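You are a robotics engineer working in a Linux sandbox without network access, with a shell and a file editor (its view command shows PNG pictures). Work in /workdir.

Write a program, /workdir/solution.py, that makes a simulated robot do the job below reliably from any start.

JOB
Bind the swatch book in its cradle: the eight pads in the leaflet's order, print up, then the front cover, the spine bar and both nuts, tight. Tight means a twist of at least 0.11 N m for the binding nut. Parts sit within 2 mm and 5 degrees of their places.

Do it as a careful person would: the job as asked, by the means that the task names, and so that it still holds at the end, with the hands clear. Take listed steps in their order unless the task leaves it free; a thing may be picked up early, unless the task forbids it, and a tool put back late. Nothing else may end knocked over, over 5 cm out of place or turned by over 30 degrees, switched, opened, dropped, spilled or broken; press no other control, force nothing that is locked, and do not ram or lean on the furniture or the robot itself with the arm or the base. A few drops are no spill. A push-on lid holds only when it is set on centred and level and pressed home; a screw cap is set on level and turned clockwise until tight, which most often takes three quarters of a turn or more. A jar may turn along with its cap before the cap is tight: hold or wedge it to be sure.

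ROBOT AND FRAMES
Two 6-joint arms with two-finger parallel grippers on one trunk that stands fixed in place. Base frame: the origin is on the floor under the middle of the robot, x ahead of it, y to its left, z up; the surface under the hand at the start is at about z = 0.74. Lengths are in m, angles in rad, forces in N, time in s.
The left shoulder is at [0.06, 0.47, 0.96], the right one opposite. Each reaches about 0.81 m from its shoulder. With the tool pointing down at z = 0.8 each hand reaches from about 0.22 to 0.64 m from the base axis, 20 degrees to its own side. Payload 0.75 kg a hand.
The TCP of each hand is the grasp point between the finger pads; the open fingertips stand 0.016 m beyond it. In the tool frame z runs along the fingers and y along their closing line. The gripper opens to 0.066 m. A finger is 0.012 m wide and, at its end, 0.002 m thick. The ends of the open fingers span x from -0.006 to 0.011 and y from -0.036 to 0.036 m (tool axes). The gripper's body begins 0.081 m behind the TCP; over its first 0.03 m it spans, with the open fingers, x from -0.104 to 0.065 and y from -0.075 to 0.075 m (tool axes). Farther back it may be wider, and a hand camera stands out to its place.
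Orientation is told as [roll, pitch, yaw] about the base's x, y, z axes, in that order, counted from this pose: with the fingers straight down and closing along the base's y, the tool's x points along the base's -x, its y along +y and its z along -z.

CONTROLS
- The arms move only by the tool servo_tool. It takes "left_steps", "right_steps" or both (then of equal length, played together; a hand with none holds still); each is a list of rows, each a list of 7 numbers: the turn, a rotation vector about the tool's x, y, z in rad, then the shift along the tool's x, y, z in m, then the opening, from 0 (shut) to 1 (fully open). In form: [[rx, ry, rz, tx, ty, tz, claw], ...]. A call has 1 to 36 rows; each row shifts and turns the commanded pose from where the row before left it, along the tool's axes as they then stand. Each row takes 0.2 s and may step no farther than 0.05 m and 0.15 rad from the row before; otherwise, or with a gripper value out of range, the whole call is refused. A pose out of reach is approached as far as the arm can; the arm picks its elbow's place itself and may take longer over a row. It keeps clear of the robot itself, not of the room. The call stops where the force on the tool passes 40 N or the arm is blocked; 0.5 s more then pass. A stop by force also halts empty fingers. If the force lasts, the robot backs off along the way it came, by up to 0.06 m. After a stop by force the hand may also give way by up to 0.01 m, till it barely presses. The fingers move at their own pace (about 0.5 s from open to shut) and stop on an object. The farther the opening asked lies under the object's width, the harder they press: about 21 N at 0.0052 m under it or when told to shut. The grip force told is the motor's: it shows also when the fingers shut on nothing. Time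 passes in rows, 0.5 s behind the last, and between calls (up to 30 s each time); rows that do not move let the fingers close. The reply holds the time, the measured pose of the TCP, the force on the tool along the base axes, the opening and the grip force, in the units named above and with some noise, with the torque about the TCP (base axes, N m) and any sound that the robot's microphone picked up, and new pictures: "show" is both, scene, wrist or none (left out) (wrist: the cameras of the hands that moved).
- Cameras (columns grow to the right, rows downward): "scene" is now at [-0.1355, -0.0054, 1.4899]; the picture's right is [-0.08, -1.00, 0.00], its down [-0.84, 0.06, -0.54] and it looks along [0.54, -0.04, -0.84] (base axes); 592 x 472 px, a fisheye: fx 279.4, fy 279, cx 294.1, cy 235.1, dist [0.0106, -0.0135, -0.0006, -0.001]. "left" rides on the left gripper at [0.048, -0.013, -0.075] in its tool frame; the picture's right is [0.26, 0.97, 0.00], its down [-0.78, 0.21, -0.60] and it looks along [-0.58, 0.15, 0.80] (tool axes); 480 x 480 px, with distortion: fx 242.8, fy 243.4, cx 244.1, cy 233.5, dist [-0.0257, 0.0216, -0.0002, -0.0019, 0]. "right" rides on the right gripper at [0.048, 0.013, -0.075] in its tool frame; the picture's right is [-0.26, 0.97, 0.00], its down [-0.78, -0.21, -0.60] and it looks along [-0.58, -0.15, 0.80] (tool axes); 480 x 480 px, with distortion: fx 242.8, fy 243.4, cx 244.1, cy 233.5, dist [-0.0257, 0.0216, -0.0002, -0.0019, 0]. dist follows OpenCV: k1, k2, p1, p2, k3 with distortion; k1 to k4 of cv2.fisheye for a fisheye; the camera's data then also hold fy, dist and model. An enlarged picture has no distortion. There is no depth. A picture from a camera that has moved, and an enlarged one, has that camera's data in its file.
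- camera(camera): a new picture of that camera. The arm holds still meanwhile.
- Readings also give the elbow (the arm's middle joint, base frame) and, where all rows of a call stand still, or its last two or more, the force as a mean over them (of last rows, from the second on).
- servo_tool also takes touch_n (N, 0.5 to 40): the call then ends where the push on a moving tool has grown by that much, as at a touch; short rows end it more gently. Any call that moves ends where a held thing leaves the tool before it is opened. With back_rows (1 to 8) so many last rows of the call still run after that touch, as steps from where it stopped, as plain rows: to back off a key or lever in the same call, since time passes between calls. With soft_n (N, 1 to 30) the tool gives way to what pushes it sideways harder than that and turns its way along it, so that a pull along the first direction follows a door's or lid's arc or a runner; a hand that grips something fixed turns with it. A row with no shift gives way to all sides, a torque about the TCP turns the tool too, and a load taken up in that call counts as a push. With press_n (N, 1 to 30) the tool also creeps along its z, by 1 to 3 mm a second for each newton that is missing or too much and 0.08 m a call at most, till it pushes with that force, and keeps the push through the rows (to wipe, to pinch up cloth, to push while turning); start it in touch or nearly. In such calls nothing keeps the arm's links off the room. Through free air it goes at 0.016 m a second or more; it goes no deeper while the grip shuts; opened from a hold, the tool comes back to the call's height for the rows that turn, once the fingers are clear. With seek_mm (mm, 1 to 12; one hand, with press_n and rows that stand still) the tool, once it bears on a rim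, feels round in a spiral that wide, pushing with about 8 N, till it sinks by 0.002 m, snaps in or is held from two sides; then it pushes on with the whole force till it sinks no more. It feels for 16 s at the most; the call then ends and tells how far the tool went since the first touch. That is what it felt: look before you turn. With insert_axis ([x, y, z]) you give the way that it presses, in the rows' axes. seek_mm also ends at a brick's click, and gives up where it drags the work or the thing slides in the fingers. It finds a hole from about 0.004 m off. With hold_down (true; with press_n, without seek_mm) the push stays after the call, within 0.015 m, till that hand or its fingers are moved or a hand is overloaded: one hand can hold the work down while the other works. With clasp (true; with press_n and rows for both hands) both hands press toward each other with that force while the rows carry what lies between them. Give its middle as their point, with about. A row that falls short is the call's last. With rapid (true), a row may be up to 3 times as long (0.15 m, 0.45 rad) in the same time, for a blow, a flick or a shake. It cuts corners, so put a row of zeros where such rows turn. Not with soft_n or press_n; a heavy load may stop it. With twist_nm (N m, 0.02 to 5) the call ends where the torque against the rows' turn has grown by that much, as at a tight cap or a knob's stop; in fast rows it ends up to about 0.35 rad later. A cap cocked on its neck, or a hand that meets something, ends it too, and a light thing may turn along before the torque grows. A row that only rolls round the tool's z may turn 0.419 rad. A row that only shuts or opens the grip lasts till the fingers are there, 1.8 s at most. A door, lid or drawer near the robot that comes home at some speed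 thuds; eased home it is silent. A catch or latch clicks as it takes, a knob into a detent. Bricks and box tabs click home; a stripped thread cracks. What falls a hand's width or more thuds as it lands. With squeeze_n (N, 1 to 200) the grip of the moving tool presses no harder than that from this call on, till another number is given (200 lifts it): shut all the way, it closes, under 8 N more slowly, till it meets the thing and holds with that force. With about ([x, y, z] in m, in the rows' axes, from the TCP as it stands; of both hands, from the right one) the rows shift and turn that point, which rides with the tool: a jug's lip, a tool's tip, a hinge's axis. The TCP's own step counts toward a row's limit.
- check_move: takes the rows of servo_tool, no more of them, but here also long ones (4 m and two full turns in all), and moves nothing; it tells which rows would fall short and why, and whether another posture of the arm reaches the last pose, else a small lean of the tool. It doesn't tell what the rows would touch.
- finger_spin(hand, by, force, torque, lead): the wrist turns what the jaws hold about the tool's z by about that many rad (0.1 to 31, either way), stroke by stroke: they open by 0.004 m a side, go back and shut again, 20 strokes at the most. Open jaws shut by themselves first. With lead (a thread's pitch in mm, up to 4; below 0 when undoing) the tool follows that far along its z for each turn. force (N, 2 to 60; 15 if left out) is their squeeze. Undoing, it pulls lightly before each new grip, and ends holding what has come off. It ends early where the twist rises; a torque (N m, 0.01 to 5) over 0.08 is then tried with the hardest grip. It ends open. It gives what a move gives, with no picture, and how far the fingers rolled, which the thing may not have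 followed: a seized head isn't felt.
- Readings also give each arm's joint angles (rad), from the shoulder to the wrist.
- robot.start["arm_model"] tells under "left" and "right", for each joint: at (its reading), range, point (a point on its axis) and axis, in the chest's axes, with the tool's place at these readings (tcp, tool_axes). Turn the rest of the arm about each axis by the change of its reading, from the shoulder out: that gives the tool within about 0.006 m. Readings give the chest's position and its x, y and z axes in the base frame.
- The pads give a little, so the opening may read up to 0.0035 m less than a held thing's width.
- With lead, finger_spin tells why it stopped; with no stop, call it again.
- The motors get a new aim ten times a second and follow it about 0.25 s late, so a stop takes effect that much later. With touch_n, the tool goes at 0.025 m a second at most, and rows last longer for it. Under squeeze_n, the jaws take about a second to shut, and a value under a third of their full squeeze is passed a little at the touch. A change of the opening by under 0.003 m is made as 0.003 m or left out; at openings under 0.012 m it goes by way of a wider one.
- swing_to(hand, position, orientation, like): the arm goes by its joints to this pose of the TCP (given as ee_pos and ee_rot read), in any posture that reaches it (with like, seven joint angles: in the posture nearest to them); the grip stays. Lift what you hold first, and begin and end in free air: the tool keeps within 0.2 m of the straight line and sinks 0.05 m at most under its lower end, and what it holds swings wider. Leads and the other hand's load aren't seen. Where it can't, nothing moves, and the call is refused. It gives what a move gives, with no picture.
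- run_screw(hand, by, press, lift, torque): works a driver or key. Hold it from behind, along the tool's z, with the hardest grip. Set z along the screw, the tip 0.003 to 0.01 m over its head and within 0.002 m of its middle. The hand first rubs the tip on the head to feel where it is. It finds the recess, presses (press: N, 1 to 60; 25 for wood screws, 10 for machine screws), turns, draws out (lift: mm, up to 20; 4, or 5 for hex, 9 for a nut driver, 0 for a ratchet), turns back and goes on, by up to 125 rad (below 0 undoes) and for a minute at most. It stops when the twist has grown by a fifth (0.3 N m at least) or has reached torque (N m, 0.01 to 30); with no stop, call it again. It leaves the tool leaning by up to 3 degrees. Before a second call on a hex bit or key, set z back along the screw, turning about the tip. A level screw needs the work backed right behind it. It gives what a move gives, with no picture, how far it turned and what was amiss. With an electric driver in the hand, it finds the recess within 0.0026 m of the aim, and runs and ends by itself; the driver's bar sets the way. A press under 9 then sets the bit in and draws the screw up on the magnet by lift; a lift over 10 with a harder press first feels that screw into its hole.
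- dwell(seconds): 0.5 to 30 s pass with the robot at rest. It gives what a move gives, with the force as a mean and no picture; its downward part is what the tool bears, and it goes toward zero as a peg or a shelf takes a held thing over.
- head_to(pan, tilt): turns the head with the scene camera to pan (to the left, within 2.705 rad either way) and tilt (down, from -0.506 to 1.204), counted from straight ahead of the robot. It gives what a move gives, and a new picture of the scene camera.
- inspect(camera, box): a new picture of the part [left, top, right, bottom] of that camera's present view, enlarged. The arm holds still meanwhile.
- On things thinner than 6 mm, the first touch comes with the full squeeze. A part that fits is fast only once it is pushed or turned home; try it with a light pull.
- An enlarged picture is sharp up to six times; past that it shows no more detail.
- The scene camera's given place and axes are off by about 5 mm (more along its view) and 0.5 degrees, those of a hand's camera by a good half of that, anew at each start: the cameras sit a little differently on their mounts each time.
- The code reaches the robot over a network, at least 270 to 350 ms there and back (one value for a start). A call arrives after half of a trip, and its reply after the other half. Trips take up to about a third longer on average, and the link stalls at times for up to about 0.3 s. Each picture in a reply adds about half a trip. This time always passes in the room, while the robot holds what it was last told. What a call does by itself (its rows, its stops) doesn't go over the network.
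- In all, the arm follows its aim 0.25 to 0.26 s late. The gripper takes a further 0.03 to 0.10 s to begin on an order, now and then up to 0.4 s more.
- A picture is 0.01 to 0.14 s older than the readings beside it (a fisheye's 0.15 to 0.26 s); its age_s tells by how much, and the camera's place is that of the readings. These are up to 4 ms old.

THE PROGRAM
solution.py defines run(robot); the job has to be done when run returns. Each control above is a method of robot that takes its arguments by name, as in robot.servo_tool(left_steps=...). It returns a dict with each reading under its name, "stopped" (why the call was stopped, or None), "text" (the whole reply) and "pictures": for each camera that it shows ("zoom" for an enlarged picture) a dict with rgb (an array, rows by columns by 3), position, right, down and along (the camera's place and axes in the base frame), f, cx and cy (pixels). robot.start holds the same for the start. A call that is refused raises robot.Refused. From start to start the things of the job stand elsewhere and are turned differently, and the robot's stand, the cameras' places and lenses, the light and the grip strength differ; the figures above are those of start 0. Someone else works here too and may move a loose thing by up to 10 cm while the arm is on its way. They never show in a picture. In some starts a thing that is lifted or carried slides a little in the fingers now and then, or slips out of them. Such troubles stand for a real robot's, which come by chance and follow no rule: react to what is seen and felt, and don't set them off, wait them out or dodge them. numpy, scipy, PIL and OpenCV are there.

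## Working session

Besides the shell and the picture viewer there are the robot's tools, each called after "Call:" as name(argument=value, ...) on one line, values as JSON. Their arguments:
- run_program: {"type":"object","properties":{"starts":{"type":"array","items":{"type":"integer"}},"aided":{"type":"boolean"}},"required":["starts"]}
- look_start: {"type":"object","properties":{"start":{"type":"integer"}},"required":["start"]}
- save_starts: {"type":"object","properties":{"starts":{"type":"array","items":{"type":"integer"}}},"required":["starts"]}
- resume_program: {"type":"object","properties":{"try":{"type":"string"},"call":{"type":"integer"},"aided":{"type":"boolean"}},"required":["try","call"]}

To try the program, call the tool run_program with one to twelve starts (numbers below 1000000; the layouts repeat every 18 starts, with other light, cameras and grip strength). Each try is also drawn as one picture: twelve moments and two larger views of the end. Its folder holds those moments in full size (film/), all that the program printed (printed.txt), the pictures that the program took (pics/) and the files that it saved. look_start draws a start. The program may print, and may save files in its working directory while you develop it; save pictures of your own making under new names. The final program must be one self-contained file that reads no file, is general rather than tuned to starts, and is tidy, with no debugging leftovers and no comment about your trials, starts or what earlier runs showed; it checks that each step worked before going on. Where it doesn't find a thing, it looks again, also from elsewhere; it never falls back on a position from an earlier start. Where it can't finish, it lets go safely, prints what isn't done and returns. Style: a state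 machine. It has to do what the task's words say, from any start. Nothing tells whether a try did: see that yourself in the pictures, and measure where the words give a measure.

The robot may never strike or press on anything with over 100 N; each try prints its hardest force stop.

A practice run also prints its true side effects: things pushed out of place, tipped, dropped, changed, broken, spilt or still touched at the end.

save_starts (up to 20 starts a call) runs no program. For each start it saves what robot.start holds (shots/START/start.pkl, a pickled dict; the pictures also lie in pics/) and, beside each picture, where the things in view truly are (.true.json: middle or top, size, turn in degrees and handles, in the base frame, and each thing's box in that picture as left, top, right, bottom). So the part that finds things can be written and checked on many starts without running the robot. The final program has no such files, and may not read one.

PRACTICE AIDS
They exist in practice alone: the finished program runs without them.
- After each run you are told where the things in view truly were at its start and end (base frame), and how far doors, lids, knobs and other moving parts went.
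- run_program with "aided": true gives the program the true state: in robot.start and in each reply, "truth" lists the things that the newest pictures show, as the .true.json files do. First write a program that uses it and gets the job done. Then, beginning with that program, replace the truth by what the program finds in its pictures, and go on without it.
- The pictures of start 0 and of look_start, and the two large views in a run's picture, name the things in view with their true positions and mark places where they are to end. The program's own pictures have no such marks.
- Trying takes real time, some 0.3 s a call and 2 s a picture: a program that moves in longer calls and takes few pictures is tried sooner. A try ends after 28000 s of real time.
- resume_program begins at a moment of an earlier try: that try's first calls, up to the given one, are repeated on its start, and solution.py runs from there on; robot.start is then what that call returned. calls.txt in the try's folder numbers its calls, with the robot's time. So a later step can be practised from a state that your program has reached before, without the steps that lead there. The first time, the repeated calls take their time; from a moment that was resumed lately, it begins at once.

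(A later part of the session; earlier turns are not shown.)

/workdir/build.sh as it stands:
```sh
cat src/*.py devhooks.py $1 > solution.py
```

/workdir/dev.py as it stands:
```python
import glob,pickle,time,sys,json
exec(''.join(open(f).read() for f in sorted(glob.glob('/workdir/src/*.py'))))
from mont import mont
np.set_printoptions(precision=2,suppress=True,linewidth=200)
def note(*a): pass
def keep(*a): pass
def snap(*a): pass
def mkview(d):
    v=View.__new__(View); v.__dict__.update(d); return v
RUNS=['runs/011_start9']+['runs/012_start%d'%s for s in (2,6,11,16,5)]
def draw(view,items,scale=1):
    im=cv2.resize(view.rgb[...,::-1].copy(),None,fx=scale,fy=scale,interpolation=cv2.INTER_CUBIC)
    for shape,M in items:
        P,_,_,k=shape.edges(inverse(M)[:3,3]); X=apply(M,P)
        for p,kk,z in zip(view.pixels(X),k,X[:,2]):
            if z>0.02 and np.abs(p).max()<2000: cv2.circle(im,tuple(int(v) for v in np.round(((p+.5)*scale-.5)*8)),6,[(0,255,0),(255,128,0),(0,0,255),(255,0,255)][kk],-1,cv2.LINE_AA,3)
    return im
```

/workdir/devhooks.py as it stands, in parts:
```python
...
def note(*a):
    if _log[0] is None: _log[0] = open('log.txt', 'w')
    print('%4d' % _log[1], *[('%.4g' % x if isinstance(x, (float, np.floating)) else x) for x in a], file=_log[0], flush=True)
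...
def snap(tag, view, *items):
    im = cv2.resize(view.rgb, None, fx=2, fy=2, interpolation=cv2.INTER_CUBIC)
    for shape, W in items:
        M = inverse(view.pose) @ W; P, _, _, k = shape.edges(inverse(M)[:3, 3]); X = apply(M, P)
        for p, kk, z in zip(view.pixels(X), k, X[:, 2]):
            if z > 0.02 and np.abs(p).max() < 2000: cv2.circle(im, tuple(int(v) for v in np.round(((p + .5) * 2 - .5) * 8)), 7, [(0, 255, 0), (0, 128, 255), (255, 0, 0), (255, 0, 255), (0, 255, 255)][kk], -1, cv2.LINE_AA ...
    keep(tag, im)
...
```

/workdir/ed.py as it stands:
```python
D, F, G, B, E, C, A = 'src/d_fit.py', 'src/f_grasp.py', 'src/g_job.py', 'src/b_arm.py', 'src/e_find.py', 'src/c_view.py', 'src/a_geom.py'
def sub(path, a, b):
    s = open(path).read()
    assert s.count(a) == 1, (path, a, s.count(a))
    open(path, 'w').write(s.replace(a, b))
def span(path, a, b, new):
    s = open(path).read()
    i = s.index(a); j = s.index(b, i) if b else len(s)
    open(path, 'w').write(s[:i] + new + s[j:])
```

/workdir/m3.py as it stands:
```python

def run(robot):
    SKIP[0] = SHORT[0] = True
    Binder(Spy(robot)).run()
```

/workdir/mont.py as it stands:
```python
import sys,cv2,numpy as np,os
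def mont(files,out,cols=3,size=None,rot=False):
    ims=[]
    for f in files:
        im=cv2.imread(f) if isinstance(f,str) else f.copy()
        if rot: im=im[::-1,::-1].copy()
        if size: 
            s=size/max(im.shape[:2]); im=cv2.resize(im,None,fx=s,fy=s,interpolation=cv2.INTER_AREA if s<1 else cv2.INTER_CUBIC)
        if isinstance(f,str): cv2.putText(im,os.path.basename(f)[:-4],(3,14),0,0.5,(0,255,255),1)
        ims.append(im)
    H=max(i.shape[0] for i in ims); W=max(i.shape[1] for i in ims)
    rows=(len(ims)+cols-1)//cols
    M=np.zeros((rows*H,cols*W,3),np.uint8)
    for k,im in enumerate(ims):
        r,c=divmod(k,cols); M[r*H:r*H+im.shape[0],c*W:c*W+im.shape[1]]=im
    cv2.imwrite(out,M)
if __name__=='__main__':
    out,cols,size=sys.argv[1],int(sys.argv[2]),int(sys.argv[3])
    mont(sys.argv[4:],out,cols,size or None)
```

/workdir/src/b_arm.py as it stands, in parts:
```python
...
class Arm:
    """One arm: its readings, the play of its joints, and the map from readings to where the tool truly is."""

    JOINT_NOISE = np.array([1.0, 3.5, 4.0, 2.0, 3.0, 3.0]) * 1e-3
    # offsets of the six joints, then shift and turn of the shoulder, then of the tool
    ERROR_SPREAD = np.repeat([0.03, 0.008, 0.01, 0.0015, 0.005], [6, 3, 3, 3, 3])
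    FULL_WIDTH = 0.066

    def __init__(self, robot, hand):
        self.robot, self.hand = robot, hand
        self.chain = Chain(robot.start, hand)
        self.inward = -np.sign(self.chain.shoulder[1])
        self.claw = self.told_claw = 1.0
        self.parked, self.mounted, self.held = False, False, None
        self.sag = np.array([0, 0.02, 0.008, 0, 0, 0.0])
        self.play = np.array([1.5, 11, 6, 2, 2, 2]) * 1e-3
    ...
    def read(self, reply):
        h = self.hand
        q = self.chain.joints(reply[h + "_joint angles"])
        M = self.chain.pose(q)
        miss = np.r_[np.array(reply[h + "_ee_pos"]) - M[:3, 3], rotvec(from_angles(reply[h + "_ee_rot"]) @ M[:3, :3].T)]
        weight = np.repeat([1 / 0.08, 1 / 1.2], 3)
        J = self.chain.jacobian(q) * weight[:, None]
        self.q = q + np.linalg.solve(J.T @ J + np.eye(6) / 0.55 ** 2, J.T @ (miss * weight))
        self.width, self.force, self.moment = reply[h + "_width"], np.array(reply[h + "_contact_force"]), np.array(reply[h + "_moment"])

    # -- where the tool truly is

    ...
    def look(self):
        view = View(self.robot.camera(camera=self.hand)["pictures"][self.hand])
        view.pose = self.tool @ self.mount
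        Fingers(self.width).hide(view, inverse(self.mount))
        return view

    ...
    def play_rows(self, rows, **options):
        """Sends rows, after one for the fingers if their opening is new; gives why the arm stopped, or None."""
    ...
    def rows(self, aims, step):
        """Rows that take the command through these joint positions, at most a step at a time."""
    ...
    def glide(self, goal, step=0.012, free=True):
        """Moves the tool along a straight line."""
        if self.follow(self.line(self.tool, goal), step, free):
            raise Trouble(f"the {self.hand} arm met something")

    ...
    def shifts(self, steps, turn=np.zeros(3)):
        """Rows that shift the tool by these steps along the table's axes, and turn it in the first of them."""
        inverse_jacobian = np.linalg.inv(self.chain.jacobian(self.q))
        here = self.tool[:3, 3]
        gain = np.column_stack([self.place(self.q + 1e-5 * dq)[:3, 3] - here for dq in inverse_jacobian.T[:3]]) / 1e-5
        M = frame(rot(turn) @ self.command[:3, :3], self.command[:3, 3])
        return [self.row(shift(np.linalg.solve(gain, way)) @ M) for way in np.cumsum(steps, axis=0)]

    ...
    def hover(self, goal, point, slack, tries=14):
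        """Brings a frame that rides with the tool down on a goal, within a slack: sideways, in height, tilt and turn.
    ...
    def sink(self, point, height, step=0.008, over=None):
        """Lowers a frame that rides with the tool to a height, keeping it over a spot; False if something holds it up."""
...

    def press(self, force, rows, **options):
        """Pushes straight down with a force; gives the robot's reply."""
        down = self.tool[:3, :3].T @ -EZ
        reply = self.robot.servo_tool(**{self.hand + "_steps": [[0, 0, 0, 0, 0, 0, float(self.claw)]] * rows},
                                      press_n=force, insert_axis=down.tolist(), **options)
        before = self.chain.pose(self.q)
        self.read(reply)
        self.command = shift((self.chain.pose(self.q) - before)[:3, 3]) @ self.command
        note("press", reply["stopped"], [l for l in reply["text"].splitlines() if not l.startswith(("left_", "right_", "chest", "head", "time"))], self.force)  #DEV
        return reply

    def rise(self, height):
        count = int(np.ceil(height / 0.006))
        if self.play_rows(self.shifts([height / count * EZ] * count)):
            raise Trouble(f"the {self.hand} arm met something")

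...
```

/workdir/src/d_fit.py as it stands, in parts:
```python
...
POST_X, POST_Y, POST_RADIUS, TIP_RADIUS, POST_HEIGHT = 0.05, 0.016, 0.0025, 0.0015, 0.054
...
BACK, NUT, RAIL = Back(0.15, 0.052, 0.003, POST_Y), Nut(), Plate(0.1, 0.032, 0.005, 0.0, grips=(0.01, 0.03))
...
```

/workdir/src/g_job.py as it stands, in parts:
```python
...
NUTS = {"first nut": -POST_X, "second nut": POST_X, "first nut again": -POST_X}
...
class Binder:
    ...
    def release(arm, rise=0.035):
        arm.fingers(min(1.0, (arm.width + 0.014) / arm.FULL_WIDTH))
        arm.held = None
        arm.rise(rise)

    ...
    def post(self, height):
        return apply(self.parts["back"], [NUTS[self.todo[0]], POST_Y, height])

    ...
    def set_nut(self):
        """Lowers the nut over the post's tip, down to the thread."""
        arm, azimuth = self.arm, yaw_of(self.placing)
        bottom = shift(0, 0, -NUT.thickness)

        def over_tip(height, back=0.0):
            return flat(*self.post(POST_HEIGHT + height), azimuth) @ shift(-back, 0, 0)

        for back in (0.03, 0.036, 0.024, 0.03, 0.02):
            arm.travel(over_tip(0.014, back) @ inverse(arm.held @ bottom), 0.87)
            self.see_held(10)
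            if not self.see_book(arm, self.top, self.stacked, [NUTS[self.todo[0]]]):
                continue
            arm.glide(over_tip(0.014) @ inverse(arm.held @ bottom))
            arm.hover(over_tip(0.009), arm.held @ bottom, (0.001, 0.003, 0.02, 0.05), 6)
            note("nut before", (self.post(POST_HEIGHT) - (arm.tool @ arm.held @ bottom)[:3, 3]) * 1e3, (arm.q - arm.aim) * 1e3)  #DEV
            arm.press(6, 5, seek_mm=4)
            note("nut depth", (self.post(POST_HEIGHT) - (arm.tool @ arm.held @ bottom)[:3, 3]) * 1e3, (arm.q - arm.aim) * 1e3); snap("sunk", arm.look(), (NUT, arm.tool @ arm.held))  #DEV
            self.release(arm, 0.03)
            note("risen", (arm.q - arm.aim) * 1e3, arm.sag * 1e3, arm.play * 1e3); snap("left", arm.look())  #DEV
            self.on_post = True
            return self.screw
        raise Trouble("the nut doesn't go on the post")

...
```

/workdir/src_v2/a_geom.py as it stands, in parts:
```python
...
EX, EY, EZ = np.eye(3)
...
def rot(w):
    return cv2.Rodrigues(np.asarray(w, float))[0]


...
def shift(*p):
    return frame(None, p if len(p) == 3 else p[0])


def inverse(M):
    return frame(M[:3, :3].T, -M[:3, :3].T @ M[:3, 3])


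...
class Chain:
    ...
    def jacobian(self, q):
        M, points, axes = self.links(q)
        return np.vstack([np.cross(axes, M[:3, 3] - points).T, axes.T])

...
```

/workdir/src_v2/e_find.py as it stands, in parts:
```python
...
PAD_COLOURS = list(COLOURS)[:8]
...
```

Call:
run_program(starts=[19,21,22,26,29,33], aided=true)

```text
start 19: the program ran to its end; ended at 447 s after 175 calls; force stops 0; side effects: none; picture: runs/034_start19/film.png
truly, at the start (base frame, m): purple swatch pad middle [0.478, -0.188, 0.76], turned -93.0 degrees; blue swatch pad middle [0.42, 0.241, 0.76], turned -83.0 degrees; green swatch pad middle [0.587, 0.262, 0.76], turned -83.0 degrees; yellow swatch pad middle [0.31, -0.179, 0.76], turned -93.0 degrees; orange swatch pad middle [0.337, 0.231, 0.76], turned -83.0 degrees; red swatch pad middle [0.562, -0.193, 0.76], turned -93.0 degrees; pink swatch pad middle [0.504, 0.252, 0.76], turned -83.0 degrees; white swatch pad middle [0.394, -0.184, 0.76], turned -93.0 degrees; front cover middle [0.293, -0.008, 0.759], turned -90.0 degrees; spine bar middle [0.378, -0.008, 0.759], turned -90.0 degrees; binding nut middle [0.448, -0.327, 0.746], turned 112.0 degrees; binding nut middle [0.58, -0.34, 0.746], turned 101.0 degrees; pad rest middle [0.436, -0.186, 0.749], turned -93.0 degrees; cover rest middle [0.333, -0.008, 0.749], turned -90.0 degrees; pad rest middle [0.462, 0.246, 0.749], turned -83.0 degrees; back cover middle [0.518, 0.04, 0.791], turned -90.0 degrees
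truly, at the end (base frame, m): purple swatch pad middle [0.478, -0.188, 0.76], turned -93.0 degrees; blue swatch pad middle [0.42, 0.241, 0.76], turned -83.0 degrees; green swatch pad middle [0.587, 0.262, 0.76], turned -83.0 degrees; yellow swatch pad middle [0.31, -0.179, 0.76], turned -93.0 degrees; orange swatch pad middle [0.337, 0.231, 0.76], turned -83.0 degrees; red swatch pad middle [0.562, -0.193, 0.76], turned -93.0 degrees; pink swatch pad middle [0.504, 0.252, 0.76], turned -83.0 degrees; white swatch pad middle [0.394, -0.184, 0.76], turned -93.0 degrees; front cover middle [0.517, 0.04, 0.766], turned -90.0 degrees; spine bar middle [0.533, 0.041, 0.769], turned -90.0 degrees; binding nut middle [0.534, -0.009, 0.821], turned 92.0 degrees; pad rest middle [0.462, 0.246, 0.749], turned -83.0 degrees; pad rest middle [0.436, -0.186, 0.749], turned -93.0 degrees; yellow t-shirt middle [0.508, 0.708, 0.753], its own corners (two of the hem, then the upper outer ends) [[0.301, 0.842, 0.742], [0.441, 0.543, 0.744], [0.535, 0.583, 0.741], [0.646, 0.928, 0.742]], the middle of its top edge [0.636, 0.637, 0.742], 58% lying open
In pick: the second nut isn't where it was
The book is bound.

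start 21: the program ran to its end; ended at 535 s after 212 calls; force stops 0; side effects: none; picture: runs/034_start21/film.png
truly, at the start (base frame, m): purple swatch pad middle [0.573, -0.142, 0.76], turned -84.0 degrees; blue swatch pad middle [0.506, 0.298, 0.76], turned -67.0 degrees; green swatch pad middle [0.661, 0.363, 0.76], turned -67.0 degrees; yellow swatch pad middle [0.406, -0.161, 0.76], turned -84.0 degrees; orange swatch pad middle [0.429, 0.266, 0.76], turned -67.0 degrees; red swatch pad middle [0.656, -0.133, 0.76], turned -84.0 degrees; pink swatch pad middle [0.584, 0.33, 0.76], turned -67.0 degrees; white swatch pad middle [0.489, -0.151, 0.76], turned -84.0 degrees; front cover middle [0.42, 0.072, 0.759], turned -79.0 degrees; spine bar middle [0.504, 0.088, 0.759], turned -79.0 degrees; binding nut middle [0.534, -0.265, 0.746], turned 121.0 degrees; binding nut middle [0.654, -0.258, 0.746], turned -145.0 degrees; cover rest middle [0.46, 0.08, 0.749], turned -79.0 degrees; pad rest middle [0.545, 0.314, 0.749], turned -67.0 degrees; pad rest middle [0.531, -0.147, 0.749], turned -84.0 degrees; back cover middle [0.618, 0.09, 0.791], turned -90.0 degrees
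truly, at the end (base frame, m): purple swatch pad middle [0.573, -0.142, 0.76], turned -84.0 degrees; blue swatch pad middle [0.506, 0.298, 0.76], turned -67.0 degrees; green swatch pad middle [0.661, 0.363, 0.76], turned -67.0 degrees; yellow swatch pad middle [0.406, -0.161, 0.76], turned -84.0 degrees; orange swatch pad middle [0.429, 0.266, 0.76], turned -67.0 degrees; red swatch pad middle [0.656, -0.133, 0.76], turned -84.0 degrees; pink swatch pad middle [0.584, 0.33, 0.76], turned -67.0 degrees; white swatch pad middle [0.489, -0.151, 0.76], turned -84.0 degrees; front cover middle [0.617, 0.09, 0.766], turned -90.0 degrees; spine bar middle [0.634, 0.089, 0.769], turned -90.0 degrees; binding nut middle [0.634, 0.04, 0.821], turned 162.0 degrees; pad rest middle [0.545, 0.314, 0.749], turned -67.0 degrees; cover rest middle [0.46, 0.08, 0.749], turned -79.0 degrees; pad rest middle [0.531, -0.147, 0.749], turned -84.0 degrees
In pick: the second nut isn't where it was
The book is bound.

start 22: the program ran to its end; ended at 409 s after 173 calls; force stops 0; side effects: none; picture: runs/034_start22/film.png
truly, at the start (base frame, m): purple swatch pad middle [0.547, -0.301, 0.76], turned -90.0 degrees; blue swatch pad middle [0.48, 0.133, 0.76], turned -93.0 degrees; green swatch pad middle [0.648, 0.124, 0.76], turned -93.0 degrees; yellow swatch pad middle [0.379, -0.302, 0.76], turned -90.0 degrees; orange swatch pad middle [0.397, 0.137, 0.76], turned -93.0 degrees; red swatch pad middle [0.631, -0.3, 0.76], turned -90.0 degrees; pink swatch pad middle [0.564, 0.129, 0.76], turned -93.0 degrees; white swatch pad middle [0.463, -0.301, 0.76], turned -90.0 degrees; front cover middle [0.362, -0.114, 0.759], turned -80.0 degrees;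 spine bar middle [0.446, -0.099, 0.759], turned -80.0 degrees; binding nut middle [0.405, -0.412, 0.746], turned 97.0 degrees; binding nut middle [0.548, -0.412, 0.746], turned 74.0 degrees; pad rest middle [0.505, -0.301, 0.749], turned -90.0 degrees; cover rest middle [0.401, -0.107, 0.749], turned -80.0 degrees; pad rest middle [0.522, 0.131, 0.749], turned -93.0 degrees; back cover middle [0.568, -0.06, 0.791], turned -90.0 degrees
truly, at the end (base frame, m): purple swatch pad middle [0.547, -0.301, 0.76], turned -90.0 degrees; blue swatch pad middle [0.48, 0.133, 0.76], turned -93.0 degrees; green swatch pad middle [0.648, 0.124, 0.76], turned -93.0 degrees; yellow swatch pad middle [0.379, -0.302, 0.76], turned -90.0 degrees; orange swatch pad middle [0.397, 0.137, 0.76], turned -93.0 degrees; red swatch pad middle [0.631, -0.3, 0.76], turned -90.0 degrees; pink swatch pad middle [0.564, 0.129, 0.76], turned -93.0 degrees; white swatch pad middle [0.463, -0.301, 0.76], turned -90.0 degrees; front cover middle [0.567, -0.06, 0.766], turned -90.0 degrees; spine bar middle [0.583, -0.06, 0.769], turned -90.0 degrees; binding nut middle [0.405, -0.412, 0.746], turned 97.0 degrees; binding nut middle [0.584, -0.009, 0.821], turned 52.0 degrees; yellow t-shirt middle [0.558, 0.608, 0.753], its own corners (two of the hem, then the upper outer ends) [[0.352, 0.742, 0.742], [0.491, 0.443, 0.744], [0.585, 0.483, 0.741], [0.696, 0.828, 0.742]], the middle of its top edge [0.686, 0.537, 0.742], 58% lying open; light switch rocker middle [0.886, -0.35, 1.243], turned to 7.0 degrees (shut -7.0, open 7.0); pad rest middle [0.522, 0.131, 0.749], turned -93.0 degrees
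truly, parts that move: light switch rocker turns from -7 (shut) to 7 (open) degrees: 7 at the start, 7 to 7 on the way, 7 at the end
In pick: the second nut isn't where it was
In pick: row 3 steps farther than a row can; nothing moved
In pick: the second nut isn't where it was
In survey: row 1 steps farther than a row can; nothing moved
In survey: row 1 steps farther than a row can; nothing moved
In survey: row 1 steps farther than a row can; nothing moved
While letting go: row 1 steps farther than a row can; nothing moved
Not done: second nut

start 26: the program ran to its end; ended at 500 s after 202 calls; force stops 0; side effects: swatch back tipped; picture: runs/034_start26/film.png
truly, at the start (base frame, m): purple swatch pad middle [0.509, -0.257, 0.76], turned -99.0 degrees; blue swatch pad middle [0.398, 0.227, 0.76], turned -113.0 degrees; green swatch pad middle [0.552, 0.161, 0.76], turned -113.0 degrees; yellow swatch pad middle [0.343, -0.231, 0.76], turned -99.0 degrees; orange swatch pad middle [0.321, 0.26, 0.76], turned -113.0 degrees; red swatch pad middle [0.592, -0.27, 0.76], turned -99.0 degrees; pink swatch pad middle [0.475, 0.194, 0.76], turned -113.0 degrees; white swatch pad middle [0.426, -0.244, 0.76], turned -99.0 degrees; front cover middle [0.321, -0.045, 0.759], turned -92.0 degrees; spine bar middle [0.406, -0.048, 0.759], turned -92.0 degrees; binding nut middle [0.431, -0.389, 0.746], turned -83.0 degrees; binding nut middle [0.51, -0.371, 0.746], turned 97.0 degrees; pad rest middle [0.467, -0.25, 0.749], turned -99.0 degrees; cover rest middle [0.361, -0.046, 0.749], turned -92.0 degrees; pad rest middle [0.436, 0.211, 0.749], turned -113.0 degrees; back cover middle [0.518, -0.01, 0.791], turned -90.0 degrees
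truly, at the end (base frame, m): purple swatch pad middle [0.509, -0.257, 0.76], turned -99.0 degrees; blue swatch pad middle [0.398, 0.227, 0.76], turned -113.0 degrees; green swatch pad middle [0.552, 0.161, 0.76], turned -113.0 degrees; yellow swatch pad middle [0.343, -0.231, 0.76], turned -99.0 degrees; orange swatch pad middle [0.321, 0.26, 0.76], turned -113.0 degrees; red swatch pad middle [0.592, -0.27, 0.76], turned -99.0 degrees; pink swatch pad middle [0.475, 0.194, 0.76], turned -113.0 degrees; white swatch pad middle [0.426, -0.244, 0.76], turned -99.0 degrees; front cover middle [0.541, -0.01, 0.781], turned -90.0 degrees; spine bar middle [0.543, -0.009, 0.764], turned -90.0 degrees; binding nut middle [0.578, -0.059, 0.751], turned -93.0 degrees; pad rest middle [0.467, -0.25, 0.749], turned -99.0 degrees; yellow t-shirt middle [0.508, 0.658, 0.753], its own corners (two of the hem, then the upper outer ends) [[0.302, 0.792, 0.742], [0.441, 0.493, 0.744], [0.535, 0.533, 0.741], [0.646, 0.878, 0.742]], the middle of its top edge [0.636, 0.587, 0.742], 58% lying open; pad rest middle [0.436, 0.211, 0.749], turned -113.0 degrees; cover rest middle [0.361, -0.046, 0.749], turned -92.0 degrees
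In set_nut: the second nut has left its place in the fingers
The book is bound.

start 29: the program ran to its end; ended at 987 s after 469 calls; force stops 0; side effects: none; picture: runs/034_start29/film.png
truly, at the start (base frame, m): purple swatch pad middle [0.594, -0.266, 0.76], turned -82.0 degrees; blue swatch pad middle [0.492, 0.187, 0.76], turned -114.0 degrees; green swatch pad middle [0.645, 0.118, 0.76], turned -114.0 degrees; yellow swatch pad middle [0.427, -0.288, 0.76], turned -82.0 degrees; orange swatch pad middle [0.415, 0.221, 0.76], turned -114.0 degrees; red swatch pad middle [0.677, -0.255, 0.76], turned -82.0 degrees; pink swatch pad middle [0.569, 0.153, 0.76], turned -114.0 degrees; white swatch pad middle [0.51, -0.277, 0.76], turned -82.0 degrees; front cover middle [0.437, -0.061, 0.759], turned -111.0 degrees; spine bar middle [0.517, -0.091, 0.759], turned -111.0 degrees; binding nut middle [0.565, -0.443, 0.746], turned 104.0 degrees; binding nut middle [0.673, -0.383, 0.746], turned -9.0 degrees; cover rest middle [0.475, -0.075, 0.749], turned -111.0 degrees; pad rest middle [0.53, 0.17, 0.749], turned -114.0 degrees; back cover middle [0.618, -0.06, 0.791], turned -90.0 degrees; pad rest middle [0.552, -0.272, 0.749], turned -82.0 degrees
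truly, at the end (base frame, m): purple swatch pad middle [0.594, -0.266, 0.76], turned -82.0 degrees; blue swatch pad middle [0.492, 0.187, 0.76], turned -114.0 degrees; green swatch pad middle [0.645, 0.118, 0.76], turned -114.0 degrees; yellow swatch pad middle [0.427, -0.288, 0.76], turned -82.0 degrees; orange swatch pad middle [0.415, 0.221, 0.76], turned -114.0 degrees; red swatch pad middle [0.677, -0.255, 0.76], turned -82.0 degrees; pink swatch pad middle [0.569, 0.153, 0.76], turned -114.0 degrees; white swatch pad middle [0.51, -0.277, 0.76], turned -82.0 degrees; front cover middle [0.621, -0.041, 0.771], turned -82.0 degrees; spine bar middle [0.637, -0.039, 0.774], turned -82.0 degrees; binding nut middle [0.63, 0.008, 0.828], turned 75.0 degrees; pad rest middle [0.552, -0.272, 0.749], turned -82.0 degrees; yellow t-shirt middle [0.608, 0.608, 0.753], its own corners (two of the hem, then the upper outer ends) [[0.402, 0.742, 0.742], [0.541, 0.443, 0.744], [0.635, 0.483, 0.741], [0.746, 0.828, 0.742]], the middle of its top edge [0.736, 0.537, 0.742], 58% lying open; pad rest middle [0.53, 0.17, 0.749], turned -114.0 degrees
In check_plate: the bar doesn't lie on the book
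In pick: the bar has left its place in the fingers
In set_nut: the nut doesn't go on the post
In set_nut: the nut doesn't go on the post
In set_nut: the nut doesn't go on the post
In set_nut: the nut doesn't go on the post
In set_nut: the nut doesn't go on the post
In set_nut: the nut doesn't go on the post
Not done: second nut

start 33: the program ran to its end; ended at 921 s after 408 calls; force stops 0; side effects: swatch back tipped; picture: runs/034_start33/film.png
truly, at the start (base frame, m): purple swatch pad middle [0.594, -0.283, 0.76], turned -99.0 degrees; blue swatch pad middle [0.499, 0.198, 0.76], turned -109.0 degrees; green swatch pad middle [0.658, 0.143, 0.76], turned -109.0 degrees; yellow swatch pad middle [0.428, -0.258, 0.76], turned -99.0 degrees; orange swatch pad middle [0.42, 0.225, 0.76], turned -109.0 degrees; red swatch pad middle [0.677, -0.296, 0.76], turned -99.0 degrees; pink swatch pad middle [0.579, 0.17, 0.76], turned -109.0 degrees; white swatch pad middle [0.511, -0.271, 0.76], turned -99.0 degrees; front cover middle [0.429, -0.084, 0.759], turned -88.0 degrees; spine bar middle [0.514, -0.081, 0.759], turned -88.0 degrees; binding nut middle [0.421, -0.416, 0.746], turned 88.0 degrees; binding nut middle [0.507, -0.435, 0.746], turned 63.0 degrees; pad rest middle [0.553, -0.277, 0.749], turned -99.0 degrees; cover rest middle [0.469, -0.083, 0.749], turned -88.0 degrees; pad rest middle [0.539, 0.184, 0.749], turned -109.0 degrees; back cover middle [0.618, -0.06, 0.791], turned -90.0 degrees
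truly, at the end (base frame, m): purple swatch pad middle [0.594, -0.283, 0.76], turned -99.0 degrees; blue swatch pad middle [0.499, 0.198, 0.76], turned -109.0 degrees; green swatch pad middle [0.658, 0.143, 0.76], turned -109.0 degrees; yellow swatch pad middle [0.428, -0.258, 0.76], turned -99.0 degrees; orange swatch pad middle [0.42, 0.225, 0.76], turned -109.0 degrees; red swatch pad middle [0.677, -0.296, 0.76], turned -99.0 degrees; pink swatch pad middle [0.579, 0.17, 0.76], turned -109.0 degrees; white swatch pad middle [0.511, -0.271, 0.76], turned -99.0 degrees; front cover middle [0.674, -0.039, 0.776], turned -64.0 degrees; spine bar middle [0.667, -0.04, 0.763], turned -64.0 degrees; binding nut middle [0.686, 0.026, 0.762], turned 122.0 degrees; binding nut middle [0.523, -0.437, 0.746], turned 48.0 degrees; pad rest middle [0.553, -0.277, 0.749], turned -99.0 degrees; yellow t-shirt middle [0.608, 0.608, 0.753], its own corners (two of the hem, then the upper outer ends) [[0.402, 0.742, 0.742], [0.541, 0.443, 0.744], [0.635, 0.483, 0.741], [0.746, 0.828, 0.742]], the middle of its top edge [0.736, 0.537, 0.742], 58% lying open; pad rest middle [0.539, 0.184, 0.749], turned -109.0 degrees
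In check_plate: the bar doesn't lie on the book
In pick: the bar isn't in the fingers
In pick: the bar has left its place in the fingers
In set_nut: the second nut has left its place in the fingers
In set_nut: the second nut has left its place in the fingers
In set_nut: the second nut has left its place in the fingers
In set_nut: the second nut has left its place in the fingers
In set_nut: the second nut has left its place in the fingers
In set_nut: the second nut has left its place in the fingers
Not done: second nut
```

```bash
cd /workdir && for s in 19 21 22 26 29 33; do echo "=== $s"; grep -A3 -E "nut before" runs/034_start$s/log.txt | cut -c1-520 | head -8; done
```

```text
=== 19
 138 nut before [-0.11  0.39 -7.08] [ -0.29   8.01 -18.86  -8.18  20.24   2.98]
 139 press None ["right joints allow a turn about the tool's z of: [0.0, -5.934]", 'the right tool went since the first touch: [0.0007, 0.0029, -0.001]'] [ -8.1 -13.8  11. ]
 139 nut depth [-2.93 -3.26  3.99] [  7.68 -17.67  52.18 -45.4  -68.55  53.69]
 142 risen [ 21.28  23.21  81.82 -43.17 -72.59  51.93] [-2.07  9.63 -4.36 -4.75  9.59 -0.05] [0.   8.16 5.33 0.26 2.54 0.33]
--
 169 nut before [ 0.39  0.67 -8.76] [ 36.82 -13.85  73.17 -20.89 -70.83  41.06]
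 170 STOPPED servo_tool stopped in row 5 (right hand): it sank and bears again, or is held from two sides; the commanded pose is now the measured one
 170 press stopped in row 5 (right hand): it sank and bears again, or is held from two sides; the commanded pose is now the measured one ["right joints allow a turn about the tool's z of: [0.175, -5.76]", 'the right tool went since the first touch: [0.0019, 0.0005, -0.0119]', 'stopped in row 5 (right hand): it sank and bears again, or is held from two sides; the commanded pose is now the measured one'] [-4.9 -4.1  1.2]
=== 21
 155 nut before [-0.22 -0.47 -9.71] [ -1.13  -1.74 -12.2    0.25  10.67  -6.69]
 156 press None ["left joints allow a turn about the tool's z of: [5.411, -0.524]", 'the left tool went since the first touch: [-0.0018, 0.0003, -0.0033]'] [ 2.8 -0.7  7.8]
 156 nut depth [-0.77 -0.55  6.95] [ -7.15 -20.79  37.79 -12.42 -59.34 -23.05]
 159 risen [ -6.11  17.6   63.4    2.42 -61.23 -33.22] [ 0.17 11.34 -5.77  4.12  9.99 -7.91] [ 0.4  12.84  6.34  3.94  2.74  2.67]
--
 206 nut before [ 0.48 -0.47 -8.77] [ -8.17   2.45  13.74  60.79 -24.39 -90.73]
 207 press None ["left joints allow a turn about the tool's z of: [5.934, -0.175]", 'the left tool went since the first touch: [-0.0011, 0.0009, -0.0059]'] [ 6.3 -3.8  8.3]
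 207 nut depth [-0.1  -0.67  7.13] [ -10.24  -11.75   63.25   48.61 -101.26  -80.55]
=== 22
 128 nut before [-0.11 -0.1  -8.88] [  1.31  -1.24 -14.25 -18.96  10.92  18.42]
 129 press None ['right hand out of reach, approached as far as the arm can: row 5 (row 5: joint 6 at its end (1 is at the shoulder); short by 0.0 m and 0.0 rad)', "right joints allow a turn about the tool's z of: [0.0, -6.109]", 'the right tool went since the first touch: [0.0069, 0.0014, -0.003]'] [-5.  -5.5  8.1]
 129 nut depth [-9.27 -2.62  8.74] [  12.31  -12.06   19.43 -102.02  -39.27  134.67]
 132 risen [ 11.36  33.84  30.69 -88.3  -34.05 121.34] [ -3.09   8.83  -4.53 -14.84   5.03  11.58] [ 0.79 12.52  8.65  5.24  3.45  2.79]
=== 26
 140 nut before [-0.76 -0.22 -9.64] [  1.    -2.6  -11.63 -10.63  13.7    5.27]
 141 STOPPED servo_tool stopped in row 5 (right hand): it sank and bears again, or is held from two sides; the commanded pose is now the measured one
 141 press stopped in row 5 (right hand): it sank and bears again, or is held from two sides; the commanded pose is now the measured one ["right joints allow a turn about the tool's z of: [0.349, -5.76]", 'the right tool went since the first touch: [-0.0042, -0.0005, -0.0042]', 'stopped in row 5 (right hand): it sank and bears again, or is held from two sides; the commanded pose is now the measured one'] [1.1 1.2 1.6]
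 141 nut depth [ 0.29 -0.31  5.59] [  2.75 -15.09  32.67  32.98 -54.86 -34.29]
--
 196 nut before [ 0.15 -0.57 -8.68] [  2.54 -33.93  37.55  32.67 -45.62 -34.72]
 197 press None ["right joints allow a turn about the tool's z of: [0.698, -5.236]", 'the right tool went since the first touch: [0.005, 0.0008, -0.0027]'] [4.4 0.6 8.3]
 197 nut depth [-7.38 -2.26  8.7 ] [  14.29  -57.08   91.55   24.26 -124.81   48.95]
=== 29
 198 nut before [ 0.4   0.91 -8.48] [  0.57 -11.36  -4.53 -11.45   4.32   3.62]
 199 press None ["right joints allow a turn about the tool's z of: [0.0, -5.934]", 'the right tool went since the first touch: [0.0011, 0.0026, -0.0061]'] [-0.4 -1.8  8.1]
 199 nut depth [-2.77 -1.75  9.15] [  7.29 -27.    39.59 -52.31 -52.18  64.91]
 202 risen [ 23.02  23.14  51.35 -59.52 -49.33  66.04] [ -4.61   2.64   2.3  -14.54   0.35   4.64] [ 0.   12.2   7.28  4.58  3.23  2.2 ]
=== 33
 223 nut before [-0.18 -0.49 -8.16] [  2.14  -4.55 -14.93  -9.35  13.48   7.21]
 224 press None ["right joints allow a turn about the tool's z of: [0.175, -5.76]", 'the right tool went since the first touch: [0.0016, 0.0008, -0.0026]'] [-4.4 -5.4  8.9]
 224 nut depth [-4.27 -1.5   3.95] [  8.93 -27.71  46.12 -37.2  -58.49  60.82]
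 227 risen [ 21.24  20.54  65.29 -27.47 -55.87  38.25] [ -9.96 -13.81  25.79  -3.9  -12.5   -0.18] [0.   8.8  8.53 6.13 4.04 5.56]
```

```bash
cd /workdir && fs=""; for s in 19 21 22 26 29 33; do fs="$fs $(ls runs/034_start$s/dev/*sunk* | head -1) $(ls runs/034_start$s/dev/*left* | head -1)"; done; python3 - $fs <<'EOF'
import sys,cv2
from mont import mont
ims=[]
for f in sys.argv[1:]:
    im=cv2.imread(f)[200:640,280:720].copy(); cv2.putText(im,f.split('/')[1][4:]+' '+f.split('_')[-1][:-4],(3,20),0,0.7,(0,255,255),2); ims.append(im)
mont(ims,'tmp/m.jpg',4)
EOF
```

```text
(no output)
```

View /workdir/tmp/m.jpg

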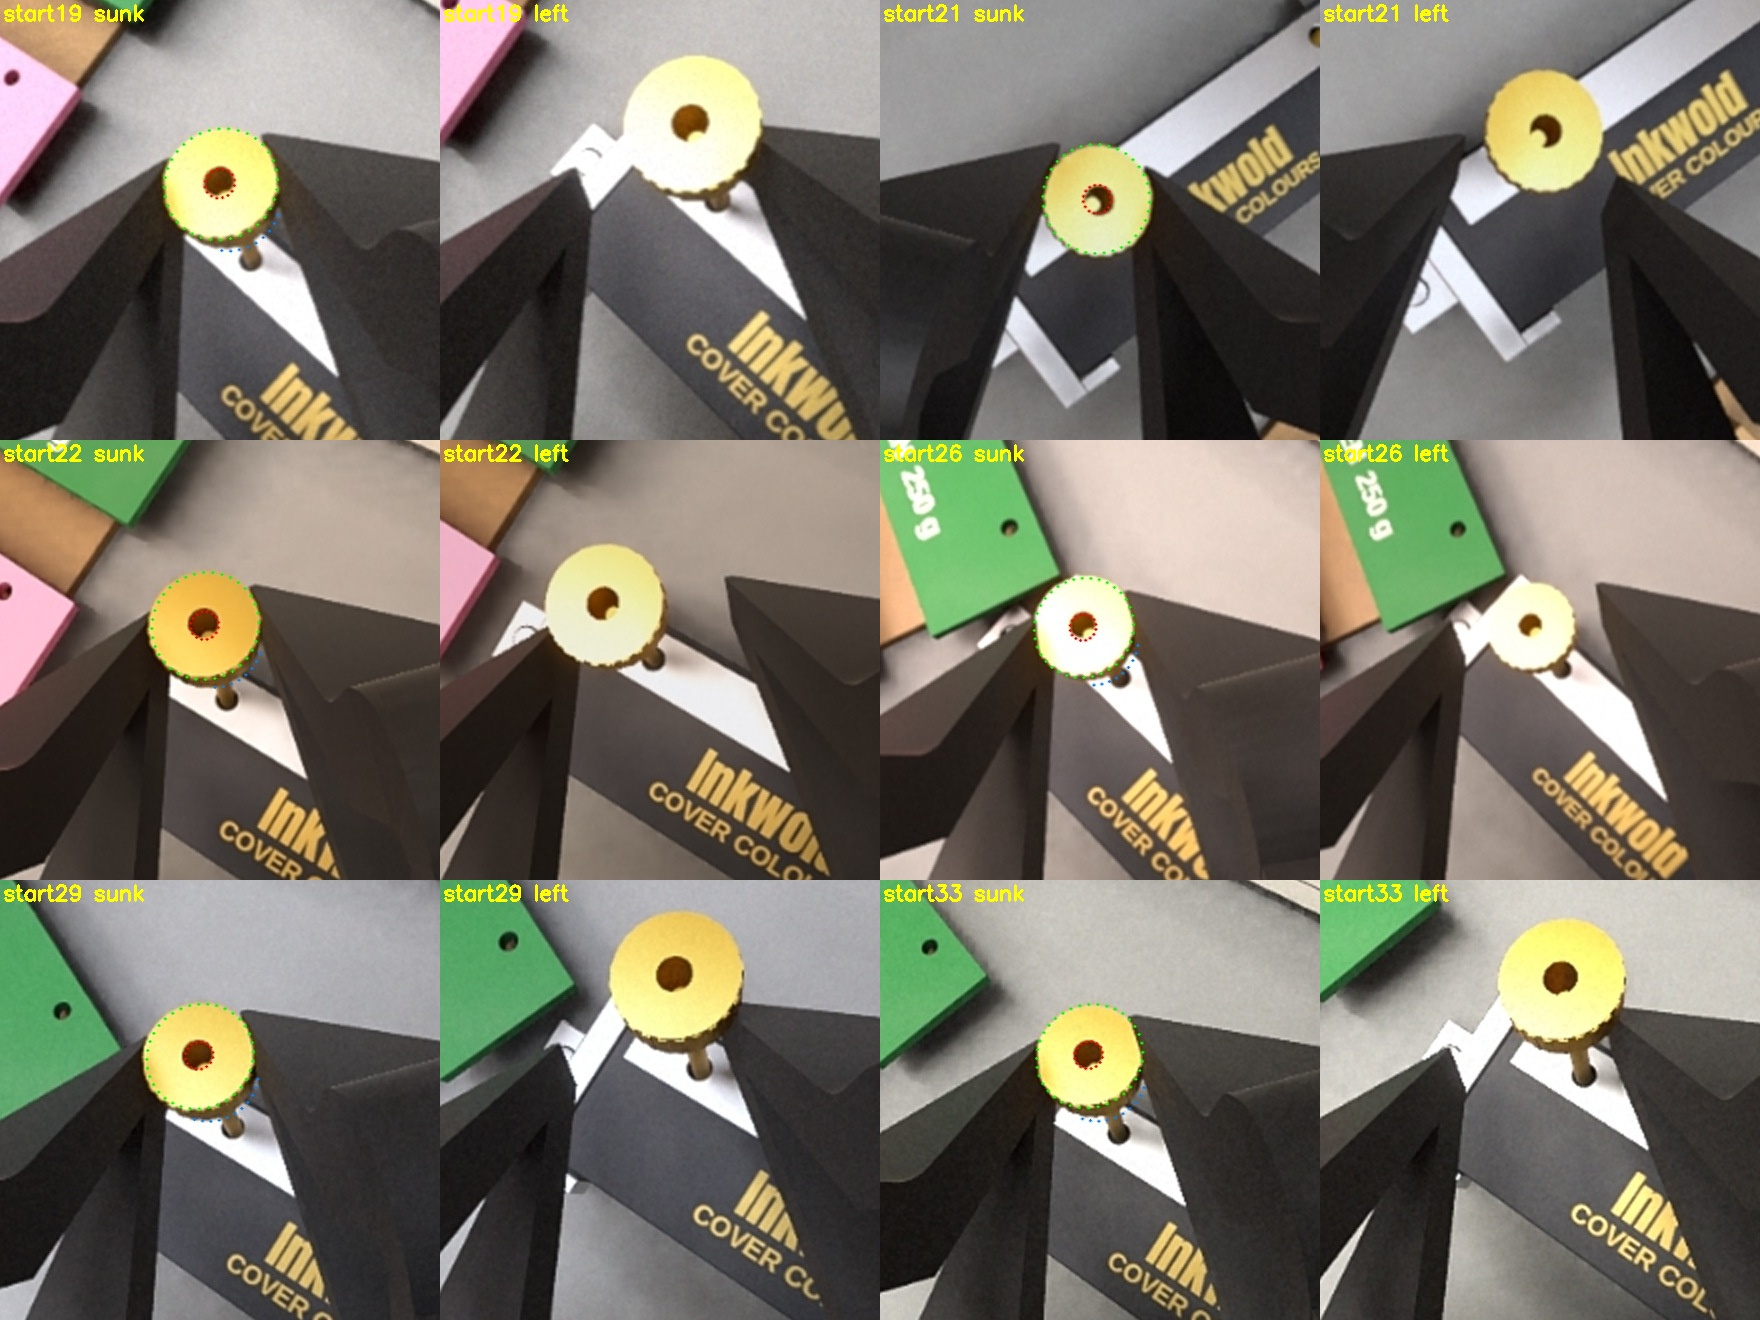

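```bash
cd /workdir && ls -la runs/*/*.pkl runs/*/*.npy runs/*/*.npz 2>/dev/null | awk '{print $5,$9}' | head -30; grep -n "pickle.dump" e*.py dev.py | cut -c1-200 | head -20; grep -E "^(13[7-9]|140) " runs/034_start19/calls.txt | cut -c1-200; head -3 runs/034_start19/calls.txt | cut -c1-200; du -sh runs; df -h /workdir | tail -1
```

```text
38341766 runs/005_start0/log.pkl
38341760 runs/005_start11/log.pkl
38341762 runs/005_start9/log.pkl
2549816 runs/006_start9/log.pkl
86324 runs/008_start9/log.pkl
53773 runs/009_start9/log.pkl
2242673 runs/011_start9/cams.pkl
23546774 runs/011_start9/data.pkl
3329 runs/011_start9/found.pkl
81170787 runs/011_start9/sight.pkl
2240377 runs/012_start11/cams.pkl
27696608 runs/012_start11/data.pkl
3158 runs/012_start11/found.pkl
66407317 runs/012_start11/sight.pkl
2242106 runs/012_start16/cams.pkl
29771996 runs/012_start16/data.pkl
3157 runs/012_start16/found.pkl
77471684 runs/012_start16/sight.pkl
2242677 runs/012_start2/cams.pkl
30463751 runs/012_start2/data.pkl
3500 runs/012_start2/found.pkl
81160164 runs/012_start2/sight.pkl
2242665 runs/012_start5/cams.pkl
30463602 runs/012_start5/data.pkl
3328 runs/012_start5/found.pkl
81164715 runs/012_start5/sight.pkl
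2240947 runs/012_start6/cams.pkl
28388499 runs/012_start6/data.pkl
3843 runs/012_start6/found.pkl
70094261 runs/012_start6/sight.pkl
e10.py:20:    pickle.dump(log,open('data.pkl','wb'))
e11.py:17:    pickle.dump((log,vars(arm.chain)),open('data.pkl','wb'))
e12.py:22:    pickle.dump(log,open('data.pkl','wb'))
e13.py:26:    pickle.dump((rec,rad,tan),open('rec.pkl','wb'))
e2.py:35:    pickle.dump(dict(log=log,start=robot.start),open('log.pkl','wb'))
e3.py:28:    pickle.dump(dict(log=log,start=robot.start),open('log.pkl','wb'))
e5.py:22:    pickle.dump(log,open('log.pkl','wb'))
e6.py:49:    pickle.dump(out,open('data.pkl','wb'))
e7.py:8:    pickle.dump(([vars(v) for v in [lv]+head.views]),open('data.pkl','wb'))
e8.py:18:    pickle.dump((log,vars(arm.chain)),open('data.pkl','wb'))
e9.py:15:    pickle.dump((log,vars(arm.chain)),open('data.pkl','wb'))
137 331.6 s servo_tool
138 335.4 s servo_tool
139 353.6 s servo_tool
140 353.9 s camera
1 5.7 s servo_tool
2 12.3 s servo_tool
3 13.8 s head_to
2.7G	runs
/dev/vda        252G  4.2G   77G   6% /
```

```bash
cd /workdir && python3 - <<'EOF'
from ed import *
span(B, "    def press(self", "    def rise(self", '''    def work_in(self, force):
        """Pushes down ever harder, up to a force, while circling, so that a bore that rests on a tip slips over it."""
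        J, start = self.chain.jacobian(self.q), self.aim
        lead, aims = -force * J[2] / self.STIFFNESS, []
        for share in np.linspace(0, 1, 31)[1:]:
            way = (0.002 + 0.004 * share) * rot(10 * np.pi * share * EZ)[:, 0]
            aims.append(start + share * lead + np.linalg.inv(J)[:, :3] @ way)
        self.play_rows(self.rows(aims + [start + lead], 0.03))
        pushed = self.tool
        self.play_rows(self.rows([start], 0.008))
        return pushed

''')
sub(B, "    FULL_WIDTH = 0.066\n", "    STIFFNESS = np.array([80.0, 80, 80, 10, 10, 10])\n    FULL_WIDTH = 0.066\n")
sub(B, '''reply[h + "_moment"])
''', '''reply[h + "_moment"])
        if hasattr(self, "command"): record(self)  #DEV
''')
span(G, "            arm.glide(over_tip(0.014)", "            self.on_post = True", '''            off = trial_offset(self); self.parts["back"] = shift(off) @ self.parts["back"]  #DEV
            arm.glide(over_tip(0.014) @ inverse(arm.held @ bottom))
            arm.hover(over_tip(0.009), arm.held @ bottom, (0.001, 0.003, 0.02, 0.05), 6)
            arm.sink(arm.held @ bottom, self.post(POST_HEIGHT + 0.001)[2], 0.004, self.post(POST_HEIGHT))
            self.parts["back"] = shift(-off) @ self.parts["back"]  #DEV
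            where = lambda M: ((M @ arm.held @ bottom)[:3, 3] - self.post(POST_HEIGHT)) * 1e3  #DEV
            before = where(arm.tool)
            pushed = arm.work_in(3.0)
            eased = where(arm.tool); snap("sunk", arm.look(), (NUT, arm.tool @ arm.held))  #DEV
            way = -0.015 * np.sign(NUTS[self.todo[0]]) * self.parts["back"][:3, 0]
            arm.play_rows(arm.shifts([way / 3] * 3)); aside = where(arm.tool)
            arm.play_rows(arm.shifts([-way / 3] * 3))
            note("TRIAL", arm.hand, off * 1e3, before, where(pushed), eased, aside, where(arm.tool))  #DEV
            self.release(arm, 0.03)
            snap("left", arm.look())  #DEV
''')
EOF
cat >> devhooks.py <<'EOF'
def record(arm):
    with open('rec.txt', 'a') as f: print(arm.hand[0] == 'l' and 1 or 0, *arm.q, *arm.aim, *(arm.chain.jacobian(arm.q).T @ np.r_[arm.force, arm.moment]), file=f)
def trial_offset(b):
    r = np.random.default_rng(int(abs(b.robot.start['left_joint angles'][0] * 1e3 + b.parts['back'][0, 3] * 1e6)) + len(b.todo))
    return r.choice([0, 0.002, 0.003, 0.0045]) * rot(r.uniform(0, 6.28) * EZ)[:, 0]
def shorten(b):
    for n in [t for t in b.todo if t in PAD_COLOURS + ['bar']]:
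        b.todo.remove(n); M = b.parts.pop(n)
        if n != 'bar' and (abs(M[1, 3]) > 0.22 or M[0, 3] > 0.45): b.rails.append(M)
EOF
sh build.sh m3.py && python3 -c "import solution"
```

```text
(no output)
```

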